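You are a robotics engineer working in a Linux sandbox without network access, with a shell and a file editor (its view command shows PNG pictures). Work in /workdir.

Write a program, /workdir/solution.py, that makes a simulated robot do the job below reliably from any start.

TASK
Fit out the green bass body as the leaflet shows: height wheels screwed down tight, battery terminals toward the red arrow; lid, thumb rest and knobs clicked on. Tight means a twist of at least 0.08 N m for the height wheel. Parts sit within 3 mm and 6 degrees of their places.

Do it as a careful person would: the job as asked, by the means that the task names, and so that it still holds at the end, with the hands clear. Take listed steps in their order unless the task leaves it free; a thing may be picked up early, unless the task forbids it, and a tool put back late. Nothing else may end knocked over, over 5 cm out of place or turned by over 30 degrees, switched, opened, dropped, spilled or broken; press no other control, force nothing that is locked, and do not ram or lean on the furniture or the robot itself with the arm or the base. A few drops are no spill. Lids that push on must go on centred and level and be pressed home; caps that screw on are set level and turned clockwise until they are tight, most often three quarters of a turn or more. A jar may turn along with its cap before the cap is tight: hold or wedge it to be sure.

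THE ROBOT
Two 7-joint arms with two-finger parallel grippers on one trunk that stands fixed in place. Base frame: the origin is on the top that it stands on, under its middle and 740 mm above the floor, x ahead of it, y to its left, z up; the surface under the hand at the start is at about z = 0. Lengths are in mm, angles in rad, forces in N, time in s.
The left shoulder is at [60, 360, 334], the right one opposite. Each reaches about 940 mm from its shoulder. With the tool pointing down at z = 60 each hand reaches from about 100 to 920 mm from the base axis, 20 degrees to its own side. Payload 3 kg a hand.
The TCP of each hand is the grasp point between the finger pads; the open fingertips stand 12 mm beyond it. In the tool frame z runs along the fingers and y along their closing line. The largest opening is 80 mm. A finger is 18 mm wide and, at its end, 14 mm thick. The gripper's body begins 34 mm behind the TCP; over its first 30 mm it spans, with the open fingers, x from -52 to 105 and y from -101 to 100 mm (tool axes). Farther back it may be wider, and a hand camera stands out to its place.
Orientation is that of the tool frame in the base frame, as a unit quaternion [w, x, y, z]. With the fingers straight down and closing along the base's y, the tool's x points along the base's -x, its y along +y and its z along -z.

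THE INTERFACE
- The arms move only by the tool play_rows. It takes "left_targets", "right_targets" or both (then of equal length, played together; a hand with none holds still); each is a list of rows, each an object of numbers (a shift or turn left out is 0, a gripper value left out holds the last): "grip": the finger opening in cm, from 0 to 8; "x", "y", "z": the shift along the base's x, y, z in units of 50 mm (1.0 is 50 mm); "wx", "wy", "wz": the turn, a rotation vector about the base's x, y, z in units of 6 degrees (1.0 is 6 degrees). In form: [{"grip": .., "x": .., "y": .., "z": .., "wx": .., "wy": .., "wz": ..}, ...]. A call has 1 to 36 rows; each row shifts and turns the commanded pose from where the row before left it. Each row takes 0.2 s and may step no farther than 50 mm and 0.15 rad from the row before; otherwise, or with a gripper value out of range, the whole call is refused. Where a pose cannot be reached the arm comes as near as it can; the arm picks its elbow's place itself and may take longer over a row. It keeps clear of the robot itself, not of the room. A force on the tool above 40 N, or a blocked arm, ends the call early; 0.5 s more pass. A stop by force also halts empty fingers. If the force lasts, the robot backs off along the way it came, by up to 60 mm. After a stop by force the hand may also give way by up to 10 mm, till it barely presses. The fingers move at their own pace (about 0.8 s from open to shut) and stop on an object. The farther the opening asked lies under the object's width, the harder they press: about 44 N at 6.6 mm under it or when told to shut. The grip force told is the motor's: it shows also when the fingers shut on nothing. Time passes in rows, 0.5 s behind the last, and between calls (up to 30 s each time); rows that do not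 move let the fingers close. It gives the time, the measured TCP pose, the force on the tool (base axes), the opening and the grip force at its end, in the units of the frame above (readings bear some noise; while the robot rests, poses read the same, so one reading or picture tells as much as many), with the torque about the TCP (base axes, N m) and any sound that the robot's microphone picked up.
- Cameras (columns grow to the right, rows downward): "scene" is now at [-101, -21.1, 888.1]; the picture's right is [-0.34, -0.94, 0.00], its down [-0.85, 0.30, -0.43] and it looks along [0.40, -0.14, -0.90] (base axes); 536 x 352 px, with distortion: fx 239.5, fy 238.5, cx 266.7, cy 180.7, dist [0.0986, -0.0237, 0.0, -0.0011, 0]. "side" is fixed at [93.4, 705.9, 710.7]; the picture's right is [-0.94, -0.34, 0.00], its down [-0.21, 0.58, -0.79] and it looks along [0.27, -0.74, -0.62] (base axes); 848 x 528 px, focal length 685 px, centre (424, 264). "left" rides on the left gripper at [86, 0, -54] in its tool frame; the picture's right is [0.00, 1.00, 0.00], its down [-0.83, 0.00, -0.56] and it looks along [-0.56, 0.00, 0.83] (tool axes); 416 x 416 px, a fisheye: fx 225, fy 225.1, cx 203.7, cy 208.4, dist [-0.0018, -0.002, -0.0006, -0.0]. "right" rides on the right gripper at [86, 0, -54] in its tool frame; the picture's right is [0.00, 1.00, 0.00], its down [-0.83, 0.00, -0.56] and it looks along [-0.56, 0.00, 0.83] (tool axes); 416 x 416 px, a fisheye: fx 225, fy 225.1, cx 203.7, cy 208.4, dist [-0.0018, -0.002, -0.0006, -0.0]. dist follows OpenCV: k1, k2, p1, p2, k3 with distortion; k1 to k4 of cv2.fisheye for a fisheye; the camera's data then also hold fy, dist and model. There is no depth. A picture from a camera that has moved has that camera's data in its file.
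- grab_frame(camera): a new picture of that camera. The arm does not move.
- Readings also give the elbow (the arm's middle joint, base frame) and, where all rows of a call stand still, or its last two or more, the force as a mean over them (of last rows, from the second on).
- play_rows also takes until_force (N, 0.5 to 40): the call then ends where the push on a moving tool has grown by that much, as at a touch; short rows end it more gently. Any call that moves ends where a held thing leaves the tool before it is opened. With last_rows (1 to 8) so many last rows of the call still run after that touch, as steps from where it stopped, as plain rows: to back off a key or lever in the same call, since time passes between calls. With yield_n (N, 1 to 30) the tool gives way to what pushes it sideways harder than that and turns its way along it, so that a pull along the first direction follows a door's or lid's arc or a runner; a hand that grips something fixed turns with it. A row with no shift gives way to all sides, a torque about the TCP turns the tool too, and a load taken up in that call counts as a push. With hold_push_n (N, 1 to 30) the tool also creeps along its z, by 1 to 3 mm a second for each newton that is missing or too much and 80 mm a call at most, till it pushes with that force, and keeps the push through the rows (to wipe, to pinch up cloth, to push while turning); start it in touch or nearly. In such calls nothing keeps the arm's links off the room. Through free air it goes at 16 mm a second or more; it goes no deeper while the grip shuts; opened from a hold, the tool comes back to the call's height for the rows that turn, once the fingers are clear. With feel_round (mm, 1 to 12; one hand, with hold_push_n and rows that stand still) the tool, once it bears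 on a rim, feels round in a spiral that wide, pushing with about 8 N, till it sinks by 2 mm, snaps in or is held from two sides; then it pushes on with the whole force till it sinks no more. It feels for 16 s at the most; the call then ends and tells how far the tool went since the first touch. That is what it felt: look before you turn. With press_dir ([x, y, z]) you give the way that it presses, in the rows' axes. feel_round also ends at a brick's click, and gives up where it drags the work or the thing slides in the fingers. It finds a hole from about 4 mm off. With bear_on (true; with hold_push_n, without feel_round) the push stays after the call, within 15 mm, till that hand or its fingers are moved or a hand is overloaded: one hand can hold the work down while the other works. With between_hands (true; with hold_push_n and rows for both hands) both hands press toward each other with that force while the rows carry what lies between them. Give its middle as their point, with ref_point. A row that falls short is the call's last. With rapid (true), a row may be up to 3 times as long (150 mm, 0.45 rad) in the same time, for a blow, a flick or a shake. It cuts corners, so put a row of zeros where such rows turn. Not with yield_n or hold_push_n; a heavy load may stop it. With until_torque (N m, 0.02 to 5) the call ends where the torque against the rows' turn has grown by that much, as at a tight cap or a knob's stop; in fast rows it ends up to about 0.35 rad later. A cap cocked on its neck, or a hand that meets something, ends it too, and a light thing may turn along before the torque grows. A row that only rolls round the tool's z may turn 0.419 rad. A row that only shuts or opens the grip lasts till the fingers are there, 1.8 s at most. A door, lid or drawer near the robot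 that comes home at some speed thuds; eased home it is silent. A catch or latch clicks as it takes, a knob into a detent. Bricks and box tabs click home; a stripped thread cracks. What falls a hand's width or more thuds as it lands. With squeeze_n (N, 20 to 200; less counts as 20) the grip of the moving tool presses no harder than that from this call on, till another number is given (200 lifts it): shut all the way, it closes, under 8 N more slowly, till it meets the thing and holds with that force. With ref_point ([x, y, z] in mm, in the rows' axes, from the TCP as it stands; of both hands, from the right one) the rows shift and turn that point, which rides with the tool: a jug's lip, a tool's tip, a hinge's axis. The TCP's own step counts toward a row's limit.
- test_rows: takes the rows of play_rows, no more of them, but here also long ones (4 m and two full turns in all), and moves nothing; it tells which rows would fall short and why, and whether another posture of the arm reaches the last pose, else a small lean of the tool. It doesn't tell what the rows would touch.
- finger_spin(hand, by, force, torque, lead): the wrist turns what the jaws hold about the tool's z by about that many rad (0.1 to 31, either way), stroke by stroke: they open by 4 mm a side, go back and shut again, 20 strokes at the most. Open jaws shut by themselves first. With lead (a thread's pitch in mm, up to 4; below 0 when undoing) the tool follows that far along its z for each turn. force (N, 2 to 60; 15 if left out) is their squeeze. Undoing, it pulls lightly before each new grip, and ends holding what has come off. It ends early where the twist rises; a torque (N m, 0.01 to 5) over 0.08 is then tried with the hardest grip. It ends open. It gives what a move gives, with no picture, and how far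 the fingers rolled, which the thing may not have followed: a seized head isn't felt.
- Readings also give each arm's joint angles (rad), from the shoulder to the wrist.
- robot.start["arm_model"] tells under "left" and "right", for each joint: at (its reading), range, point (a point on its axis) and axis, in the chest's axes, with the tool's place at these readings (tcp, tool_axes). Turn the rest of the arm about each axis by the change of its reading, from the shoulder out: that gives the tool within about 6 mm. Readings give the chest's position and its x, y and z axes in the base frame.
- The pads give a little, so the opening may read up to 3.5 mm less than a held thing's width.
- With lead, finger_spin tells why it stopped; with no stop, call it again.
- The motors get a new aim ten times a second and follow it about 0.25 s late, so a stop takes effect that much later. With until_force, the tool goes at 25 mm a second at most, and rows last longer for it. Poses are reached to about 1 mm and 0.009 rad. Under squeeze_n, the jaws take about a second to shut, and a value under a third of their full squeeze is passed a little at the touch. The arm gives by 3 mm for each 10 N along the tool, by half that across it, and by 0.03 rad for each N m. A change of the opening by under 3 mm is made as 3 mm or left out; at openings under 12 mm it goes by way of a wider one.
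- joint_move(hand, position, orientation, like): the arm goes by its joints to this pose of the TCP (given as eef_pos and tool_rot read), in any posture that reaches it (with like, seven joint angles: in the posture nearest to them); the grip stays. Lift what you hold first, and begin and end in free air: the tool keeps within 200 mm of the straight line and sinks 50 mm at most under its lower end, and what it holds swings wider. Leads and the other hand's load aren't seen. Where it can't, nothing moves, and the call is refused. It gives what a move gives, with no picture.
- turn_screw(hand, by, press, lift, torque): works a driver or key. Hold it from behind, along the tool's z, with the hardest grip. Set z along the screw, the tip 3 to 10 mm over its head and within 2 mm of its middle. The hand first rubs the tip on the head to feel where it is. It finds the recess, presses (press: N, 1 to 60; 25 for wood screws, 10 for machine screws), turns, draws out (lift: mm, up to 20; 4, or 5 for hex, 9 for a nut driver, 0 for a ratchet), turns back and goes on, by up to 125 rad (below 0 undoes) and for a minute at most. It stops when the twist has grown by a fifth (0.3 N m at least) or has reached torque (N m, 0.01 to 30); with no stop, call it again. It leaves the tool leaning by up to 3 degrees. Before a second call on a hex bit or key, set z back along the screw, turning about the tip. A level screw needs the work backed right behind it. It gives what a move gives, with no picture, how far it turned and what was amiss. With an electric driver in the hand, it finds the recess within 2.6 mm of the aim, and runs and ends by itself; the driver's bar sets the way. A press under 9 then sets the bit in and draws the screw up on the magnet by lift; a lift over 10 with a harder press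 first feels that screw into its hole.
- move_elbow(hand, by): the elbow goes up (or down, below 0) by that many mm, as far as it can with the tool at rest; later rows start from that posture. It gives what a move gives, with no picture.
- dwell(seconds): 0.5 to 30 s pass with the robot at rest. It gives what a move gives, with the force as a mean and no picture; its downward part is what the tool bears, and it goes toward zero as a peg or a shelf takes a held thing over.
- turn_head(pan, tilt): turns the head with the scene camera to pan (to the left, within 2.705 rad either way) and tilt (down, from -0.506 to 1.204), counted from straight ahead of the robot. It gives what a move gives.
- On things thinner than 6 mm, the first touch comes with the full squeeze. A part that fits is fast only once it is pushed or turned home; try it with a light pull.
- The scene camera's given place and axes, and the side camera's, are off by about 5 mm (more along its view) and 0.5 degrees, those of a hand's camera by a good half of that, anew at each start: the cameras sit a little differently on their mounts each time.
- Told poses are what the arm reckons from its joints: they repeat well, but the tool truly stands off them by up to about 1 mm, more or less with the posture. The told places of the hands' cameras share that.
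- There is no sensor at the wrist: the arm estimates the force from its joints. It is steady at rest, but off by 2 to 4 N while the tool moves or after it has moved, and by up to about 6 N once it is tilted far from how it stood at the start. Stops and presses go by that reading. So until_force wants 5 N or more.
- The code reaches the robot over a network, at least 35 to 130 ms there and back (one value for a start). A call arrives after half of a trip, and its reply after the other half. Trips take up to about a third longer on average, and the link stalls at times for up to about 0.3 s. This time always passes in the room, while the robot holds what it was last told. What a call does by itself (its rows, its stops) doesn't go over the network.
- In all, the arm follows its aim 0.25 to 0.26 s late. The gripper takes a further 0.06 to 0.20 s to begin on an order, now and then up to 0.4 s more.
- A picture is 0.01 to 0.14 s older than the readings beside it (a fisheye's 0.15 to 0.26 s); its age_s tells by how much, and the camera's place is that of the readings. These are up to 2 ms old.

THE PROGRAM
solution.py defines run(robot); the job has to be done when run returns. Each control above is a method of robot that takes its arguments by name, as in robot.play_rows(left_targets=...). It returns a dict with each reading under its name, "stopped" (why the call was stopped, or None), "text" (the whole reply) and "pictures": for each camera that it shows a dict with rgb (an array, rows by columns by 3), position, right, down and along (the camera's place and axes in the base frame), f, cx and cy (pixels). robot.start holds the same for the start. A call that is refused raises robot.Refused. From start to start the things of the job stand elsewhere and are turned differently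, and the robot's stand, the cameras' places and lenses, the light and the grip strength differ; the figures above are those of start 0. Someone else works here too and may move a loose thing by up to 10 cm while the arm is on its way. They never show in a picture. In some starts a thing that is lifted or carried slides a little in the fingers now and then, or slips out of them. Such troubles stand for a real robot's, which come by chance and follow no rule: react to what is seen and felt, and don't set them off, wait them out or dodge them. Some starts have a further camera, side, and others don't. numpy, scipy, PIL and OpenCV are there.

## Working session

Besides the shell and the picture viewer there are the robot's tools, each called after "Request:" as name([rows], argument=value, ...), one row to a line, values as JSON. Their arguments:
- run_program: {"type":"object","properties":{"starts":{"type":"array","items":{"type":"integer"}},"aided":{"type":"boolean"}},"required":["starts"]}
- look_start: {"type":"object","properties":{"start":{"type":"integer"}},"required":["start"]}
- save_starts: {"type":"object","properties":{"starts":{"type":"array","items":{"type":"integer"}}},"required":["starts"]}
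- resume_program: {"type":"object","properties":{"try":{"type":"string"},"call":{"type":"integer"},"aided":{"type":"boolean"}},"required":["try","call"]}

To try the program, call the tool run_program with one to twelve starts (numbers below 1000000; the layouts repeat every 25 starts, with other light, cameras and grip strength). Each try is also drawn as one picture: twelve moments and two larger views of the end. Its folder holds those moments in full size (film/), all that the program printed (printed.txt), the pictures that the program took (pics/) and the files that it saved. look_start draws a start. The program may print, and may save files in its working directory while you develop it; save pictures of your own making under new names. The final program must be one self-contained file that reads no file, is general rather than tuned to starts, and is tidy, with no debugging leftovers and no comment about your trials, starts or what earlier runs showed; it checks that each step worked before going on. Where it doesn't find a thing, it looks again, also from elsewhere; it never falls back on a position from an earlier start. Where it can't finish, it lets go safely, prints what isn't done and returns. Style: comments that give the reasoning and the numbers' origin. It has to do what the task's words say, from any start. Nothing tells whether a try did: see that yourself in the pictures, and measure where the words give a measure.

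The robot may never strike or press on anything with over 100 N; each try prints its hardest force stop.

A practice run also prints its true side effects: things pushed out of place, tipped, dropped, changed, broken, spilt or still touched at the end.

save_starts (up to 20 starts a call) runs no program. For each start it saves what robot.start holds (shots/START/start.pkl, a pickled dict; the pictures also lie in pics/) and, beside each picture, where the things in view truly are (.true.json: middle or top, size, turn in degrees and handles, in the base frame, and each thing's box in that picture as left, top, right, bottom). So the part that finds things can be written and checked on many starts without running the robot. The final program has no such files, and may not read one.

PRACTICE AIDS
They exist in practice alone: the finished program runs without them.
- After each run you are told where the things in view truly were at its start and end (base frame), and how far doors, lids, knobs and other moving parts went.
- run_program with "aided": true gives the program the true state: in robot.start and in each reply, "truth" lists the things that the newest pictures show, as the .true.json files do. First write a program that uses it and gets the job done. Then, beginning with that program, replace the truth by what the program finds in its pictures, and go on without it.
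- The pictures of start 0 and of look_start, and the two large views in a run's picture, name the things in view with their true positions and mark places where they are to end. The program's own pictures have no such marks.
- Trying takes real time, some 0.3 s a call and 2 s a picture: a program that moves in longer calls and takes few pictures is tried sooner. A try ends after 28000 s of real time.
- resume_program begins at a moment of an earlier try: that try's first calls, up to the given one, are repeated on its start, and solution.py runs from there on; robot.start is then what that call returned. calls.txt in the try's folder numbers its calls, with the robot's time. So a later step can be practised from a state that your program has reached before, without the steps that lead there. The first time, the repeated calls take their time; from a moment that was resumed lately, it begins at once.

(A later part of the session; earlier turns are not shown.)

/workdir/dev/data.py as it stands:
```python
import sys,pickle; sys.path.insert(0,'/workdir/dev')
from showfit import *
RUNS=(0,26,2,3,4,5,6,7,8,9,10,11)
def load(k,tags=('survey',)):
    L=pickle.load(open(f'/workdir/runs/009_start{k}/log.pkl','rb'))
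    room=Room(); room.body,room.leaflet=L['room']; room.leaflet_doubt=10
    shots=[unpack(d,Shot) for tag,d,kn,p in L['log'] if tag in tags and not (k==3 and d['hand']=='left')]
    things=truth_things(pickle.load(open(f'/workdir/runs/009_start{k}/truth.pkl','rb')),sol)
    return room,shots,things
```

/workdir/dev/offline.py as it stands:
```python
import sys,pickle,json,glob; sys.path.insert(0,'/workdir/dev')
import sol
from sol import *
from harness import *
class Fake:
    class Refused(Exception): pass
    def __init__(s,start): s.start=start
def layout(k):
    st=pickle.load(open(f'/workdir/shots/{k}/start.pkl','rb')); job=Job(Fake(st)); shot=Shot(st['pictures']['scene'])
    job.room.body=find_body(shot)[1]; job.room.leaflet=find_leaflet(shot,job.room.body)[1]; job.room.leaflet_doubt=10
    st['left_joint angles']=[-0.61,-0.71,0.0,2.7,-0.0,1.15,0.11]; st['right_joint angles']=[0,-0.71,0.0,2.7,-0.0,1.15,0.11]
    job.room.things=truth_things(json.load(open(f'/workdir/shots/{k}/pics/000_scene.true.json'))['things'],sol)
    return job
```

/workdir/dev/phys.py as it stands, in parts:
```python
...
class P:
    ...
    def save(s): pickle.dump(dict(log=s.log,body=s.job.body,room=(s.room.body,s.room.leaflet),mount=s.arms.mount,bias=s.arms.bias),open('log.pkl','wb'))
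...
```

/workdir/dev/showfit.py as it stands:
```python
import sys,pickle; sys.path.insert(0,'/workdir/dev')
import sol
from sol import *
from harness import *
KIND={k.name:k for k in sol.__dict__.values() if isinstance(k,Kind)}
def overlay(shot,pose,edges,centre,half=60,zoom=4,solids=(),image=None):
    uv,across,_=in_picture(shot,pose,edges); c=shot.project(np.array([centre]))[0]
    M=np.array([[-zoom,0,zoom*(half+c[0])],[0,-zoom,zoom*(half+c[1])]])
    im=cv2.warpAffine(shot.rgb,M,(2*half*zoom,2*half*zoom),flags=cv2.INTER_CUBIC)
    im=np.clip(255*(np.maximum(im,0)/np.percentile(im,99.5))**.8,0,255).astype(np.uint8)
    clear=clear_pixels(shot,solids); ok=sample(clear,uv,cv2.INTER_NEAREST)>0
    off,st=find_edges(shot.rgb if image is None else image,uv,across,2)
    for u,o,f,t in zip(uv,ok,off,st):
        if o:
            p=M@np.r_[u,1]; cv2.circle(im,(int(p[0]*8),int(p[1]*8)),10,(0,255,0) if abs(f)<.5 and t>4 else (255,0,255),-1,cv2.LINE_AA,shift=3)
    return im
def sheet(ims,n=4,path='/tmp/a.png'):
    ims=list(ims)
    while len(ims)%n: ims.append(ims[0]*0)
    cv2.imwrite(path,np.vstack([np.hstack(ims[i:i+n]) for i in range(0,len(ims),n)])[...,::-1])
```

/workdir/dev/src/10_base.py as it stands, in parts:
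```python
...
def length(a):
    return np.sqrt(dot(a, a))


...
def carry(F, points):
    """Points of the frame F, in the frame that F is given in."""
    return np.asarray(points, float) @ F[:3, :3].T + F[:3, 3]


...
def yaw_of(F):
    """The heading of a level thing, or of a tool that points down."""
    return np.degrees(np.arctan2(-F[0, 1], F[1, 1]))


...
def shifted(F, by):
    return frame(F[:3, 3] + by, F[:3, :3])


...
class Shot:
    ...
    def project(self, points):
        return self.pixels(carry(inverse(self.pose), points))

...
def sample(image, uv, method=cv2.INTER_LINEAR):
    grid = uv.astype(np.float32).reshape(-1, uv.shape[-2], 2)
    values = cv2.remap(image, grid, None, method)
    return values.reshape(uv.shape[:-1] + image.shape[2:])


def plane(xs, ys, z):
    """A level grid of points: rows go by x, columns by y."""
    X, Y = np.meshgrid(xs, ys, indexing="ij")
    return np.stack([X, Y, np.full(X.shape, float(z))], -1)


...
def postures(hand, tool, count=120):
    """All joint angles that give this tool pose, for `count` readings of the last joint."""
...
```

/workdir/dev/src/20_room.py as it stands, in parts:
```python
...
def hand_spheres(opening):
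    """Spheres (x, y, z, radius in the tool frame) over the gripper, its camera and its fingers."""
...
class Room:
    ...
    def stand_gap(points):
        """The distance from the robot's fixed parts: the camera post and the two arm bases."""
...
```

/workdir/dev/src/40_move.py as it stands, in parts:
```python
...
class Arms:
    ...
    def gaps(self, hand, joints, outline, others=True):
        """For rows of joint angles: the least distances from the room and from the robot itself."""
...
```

View /tmp/a.png

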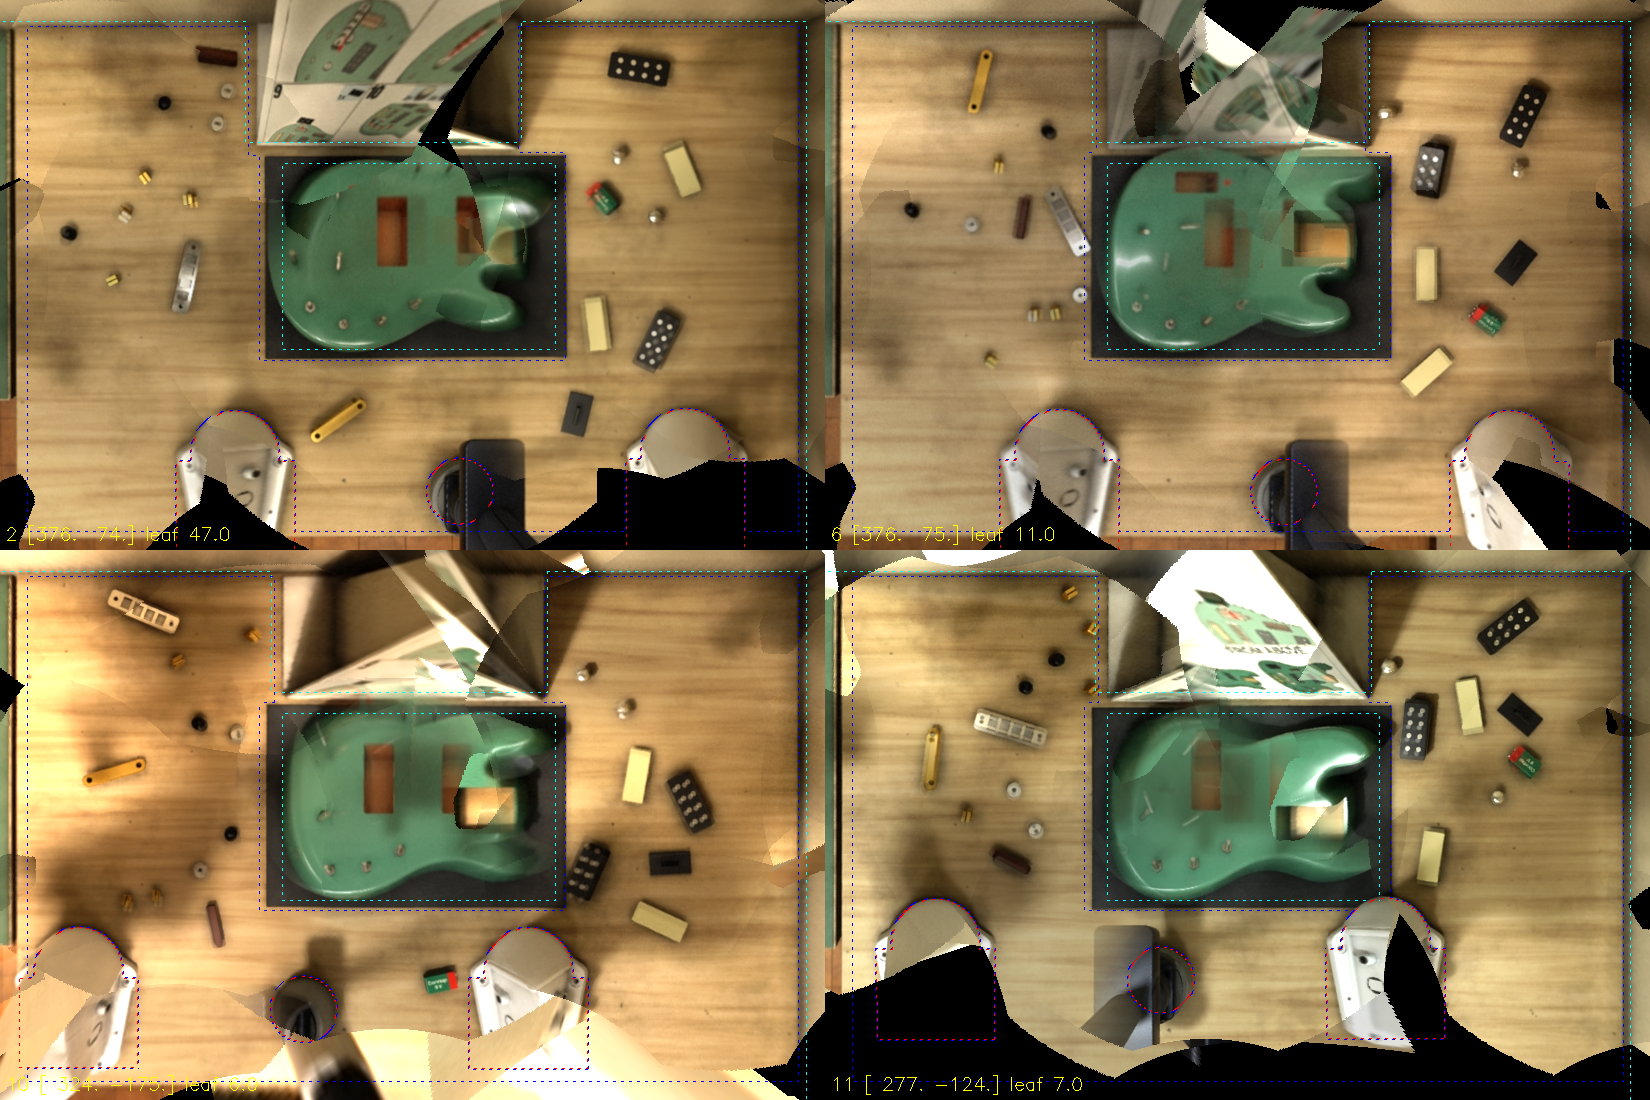

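```bash
cd /workdir/dev; cat > /tmp/v3.py <<'E'
import sys,re; sys.path.insert(0,'/workdir/dev')
from data import *
from offline import *
room=load(10)[0]; job=layout(10); a=job.arms; job.room.body=room.body
O=pickle.load(open('/workdir/runs/009_start10/oracle.pkl','rb'))
print(O[0][5][:900])
for h,t,u,j,jo,text in O:
    m=re.search(r'row (\d+): ([^;\n]*)',text); n=int(m.group(1)) if m else 36
    out=[]
    q=j
    for r in range(0,n+1):
        T=shifted(t,-5*r*u); c=postures(h,T,720)
        if not len(c): break
        q=c[(np.abs(c-q)**2).sum(1).argmin()]
    T=shifted(t,-5*n*u); pts=carry(T,hand_spheres(80)[:,:3]); hg=(room.stand_gap(pts)-hand_spheres(80)[:,3]); 
    rg,own,_=a.gaps(h,q[None],hand_spheres(80),others=False)
    c=postures(h,T,360); best=a.gaps(h,c,hand_spheres(80),others=False)[1].max() if len(c) else None
    print(h,T[:3,3].round(),'yaw',round(yaw_of(T)),'lean',round(np.degrees(np.arccos(-T[2,2]))),n,m and m.group(2)[:50],'| hand',hg.min().round(1),hand_spheres(80)[hg.argmin()],'own',own.round(1),'best',best and round(best,1),q)
E
python3 /tmp/v3.py; cat > /tmp/v4.py <<'E'
import sys; sys.path.insert(0,'/workdir/dev')
from data import *
xs=np.arange(-170,171.); ys=np.arange(-250,251.); H=[]
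for z in (14,24,34):
  n=np.zeros((len(xs),len(ys))); g=n.copy()
  for k in RUNS:
    room,shots,things=load(k,('survey','close')); P=carry(room.body,plane(xs,ys,z))
    for s in shots:
        uv=s.project(P); ok=(sample(s.clear,uv,cv2.INTER_NEAREST)>0)&(length(P-s.eye)<330)&(length((P-s.eye)[...,:2])<.45*length(P-s.eye))
        c=sample(s.rgb,uv); n+=ok; g+=ok&(c[...,1]>1.12*c[...,0]+1)
  H.append(np.where(n>0,g/np.maximum(n,1),.5))
cv2.imwrite('/tmp/a.png',(np.hstack(H)*255).astype(np.uint8)); np.save('/tmp/H.npy',H)
E
python3 /tmp/v4.py
```

```text
right hand would fall short: row 17, 18, 19, 20, 21, 22, 23, 24, 25, 26, 27, 28, 29, 30, 31, 32, 33, 34, 35, 36 (row 17: the arm would meet the robot's body; short by 5.0 mm and 0.0 rad; no clear posture reaches the last pose from here)
right [ 265. -360.   75.] yaw 0 lean 0 17 the arm would meet the robot's body | hand 31.1 [ 93.   0. -66.  21.] own [31.1] best 31.1 [-0.67  0.16  0.86  2.82  2.61 -0.25 -2.44]
right [ 205. -360.   75.] yaw 0 lean 30 29 the arm would meet the robot's body | hand 18.5 [ 93.   0. -66.  21.] own [-42.8] best None [ 2.15  1.6  -1.32  3.    1.42  1.9  -0.93]
right [ 210. -360.   75.] yaw 180 lean 0 28 the arm would meet the robot's body | hand 30.6 [-49.   0. -49.   5.] own [-8.8] best -8.8 [-1.01  0.06  1.18  2.96  2.82 -0.17  0.49]
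right [ 260. -360.   75.] yaw 180 lean 20 18 joint 4, 7 at its end (1 is at the shoulder) | hand 101.3 [-49.   0. -49.   5.] own [-29.4] best -26.8 [ 1.14 -0.92 -1.64  3.   -1.22  1.15 -2.35]
right [ 260. -360.   75.] yaw 90 lean 0 18 the arm would meet the robot's body | hand 31.5 [-10.  91. -45.  11.] own [31.5] best 31.5 [ 0.65  0.15 -0.82  2.83 -2.66 -0.24  0.93]
right [ 255. -360.   75.] yaw 90 lean 30 19 the arm would meet the robot's body | hand 26.8 [ 10.  91. -45.  11.] own [26.8] best 26.8 [ 1.61  0.7  -1.16  2.73 -2.7  -0.4   1.61]
right [ 182. -506.   75.] yaw 40 lean 0 20 the arm would meet the robot's body | hand 21.9 [ 10.  91. -45.  11.] own [21.9] best 21.9 [-0.17  0.13 -0.9   2.86 -2.65 -0.22  0.91]
right [ 182. -506.   75.] yaw 40 lean 30 20 the arm would meet the robot's body | hand 22.1 [ 10.  91. -45.  11.] own [22.1] best 22.1 [ 0.78  0.72 -1.21  2.75 -2.62 -0.41  1.52]
right [ 182. -506.   75.] yaw 40 lean 20 20 the arm would meet the robot's body | hand 21.8 [-10.  91. -45.  11.] own [21.8] best 21.8 [-1.52  0.24 -0.02  2.88 -2.28 -0.37  0.04]
left [ 123. -252.   75.] yaw 60 lean 30 19 the arm would meet the other arm | hand -1.5 [ 93.   0. -66.  21.] own [-1.5] best -1.5 [1.26 0.57 0.26 2.09 1.16 0.18 1.38]
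left [ 138. -226.   75.] yaw -120 lean 0 13 the arm would meet the other arm | hand 35.3 [-49.   0. -49.   5.] own [35.3] best 35.3 [ 1.2   0.54  0.23  2.05 -0.22  0.57 -0.51]
left [ 128. -243.   75.] yaw -120 lean 20 17 the arm would meet the robot's body | hand 40.0 [-49.   0. -49.   5.] own [40.] best 40.0 [ 1.02  0.58  0.41  2.18  0.1   0.17 -0.85]
left [ 143. -217.   75.] yaw 105 lean 0 11 the arm would meet the robot's body | hand 29.7 [ 10.  91. -45.  11.] own [29.7] best 29.7 [ 1.22  0.52  0.2   2.09 -0.2   0.55 -2.89]
left [ 133. -234.   75.] yaw 105 lean 30 15 the arm would meet the robot's body | hand 32.2 [ 6. 51.  9.  3.] own [32.2] best 32.2 [ 1.64  0.57 -0.14  2.31  0.17 -0.24 -3.09]
left [56. 21. 75.] yaw 20 lean 30 34 the arm would meet the robot's body | hand -21.0 [ 93.   0. -66.  21.] own [-21.] best -21.0 [ 2.19  0.1  -0.67  2.8   1.44  0.57  0.51]
left [61. 22. 75.] yaw -160 lean 0 33 the arm would meet the robot's body | hand -7.9 [-49.   0. -49.   5.] own [-7.9] best -7.9 [ 1.25  0.06  0.29  2.91 -0.09  0.18 -1.16]
left [47. 17. 75.] yaw -160 lean 20 36 None | hand -9.1 [ 10.   0. -45.  11.] own [-9.1] best -9.1 [ 0.57  0.15  1.06  2.84  1.11  0.22 -2.27]
left [113.  41.  75.] yaw 110 lean 30 22 joint 1, 5 at its end (1 is at the shoulder) | hand -9.6 [ 0. 51.  9.  3.] own [-9.6] best -9.6 [-0.03 -0.57  1.91  2.82  2.62  0.33  1.35]
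```

View /tmp/a.png

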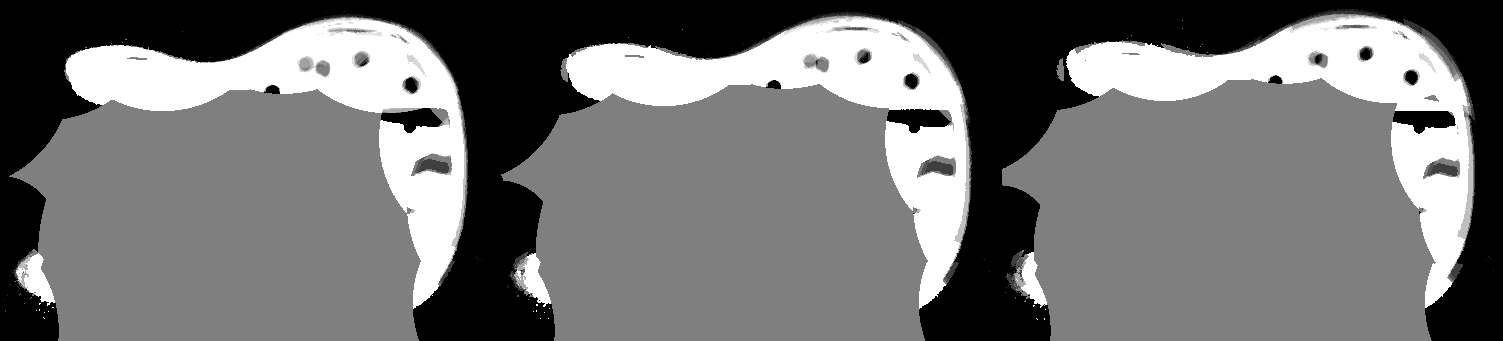

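```bash
cd /workdir/dev; cat > /tmp/v4.py <<'E'
import sys; sys.path.insert(0,'/workdir/dev')
from data import *
xs=np.arange(-170,171.); ys=np.arange(-250,251.); H=[]
for z in (14,24,34):
  n=np.zeros((len(xs),len(ys))); g=n.copy()
  for k in RUNS:
    room,shots,things=load(k,('survey','close')); P=carry(room.body,plane(xs,ys,z))
    for s in shots:
        uv=s.project(P); ok=(sample(s.clear,uv,cv2.INTER_NEAREST)>0)&(length(P-s.eye)<480)
        c=sample(s.rgb,uv); n+=ok; g+=ok&(c[...,1]>1.08*c[...,0]+1)
  H.append(np.where(n>0,g/np.maximum(n,1),.5))
H=np.array(H); im=cv2.resize((H.max(0)**3*255).astype(np.uint8),None,fx=2,fy=2); im=cv2.cvtColor(im,cv2.COLOR_GRAY2BGR)
poly=np.array([(-153,95),(-146,140),(-123,180),(-85,207),(-30,214),(30,214),(85,207),(123,180),(146,140),(153,95),(143,45),(117,-10),(116,-45),(134,-110),(133,-180),(110,-228),(80,-228),(30,-182),(-30,-182),(-95,-188),(-120,-175),(-127,-130),(-114,-45),(-117,-10),(-143,45)])
cv2.polylines(im,[((poly[:,::-1]+[250,170])*2).astype(np.int32)],True,(0,0,255))
for v in range(-250,251,50): cv2.putText(im,str(v),((v+250)*2,12),0,.4,(0,255,255)); cv2.line(im,((v+250)*2,0),((v+250)*2,6),(0,255,255))
cv2.imwrite('/tmp/a.png',im)
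E
python3 /tmp/v4.py
```

```text
(no output)
```

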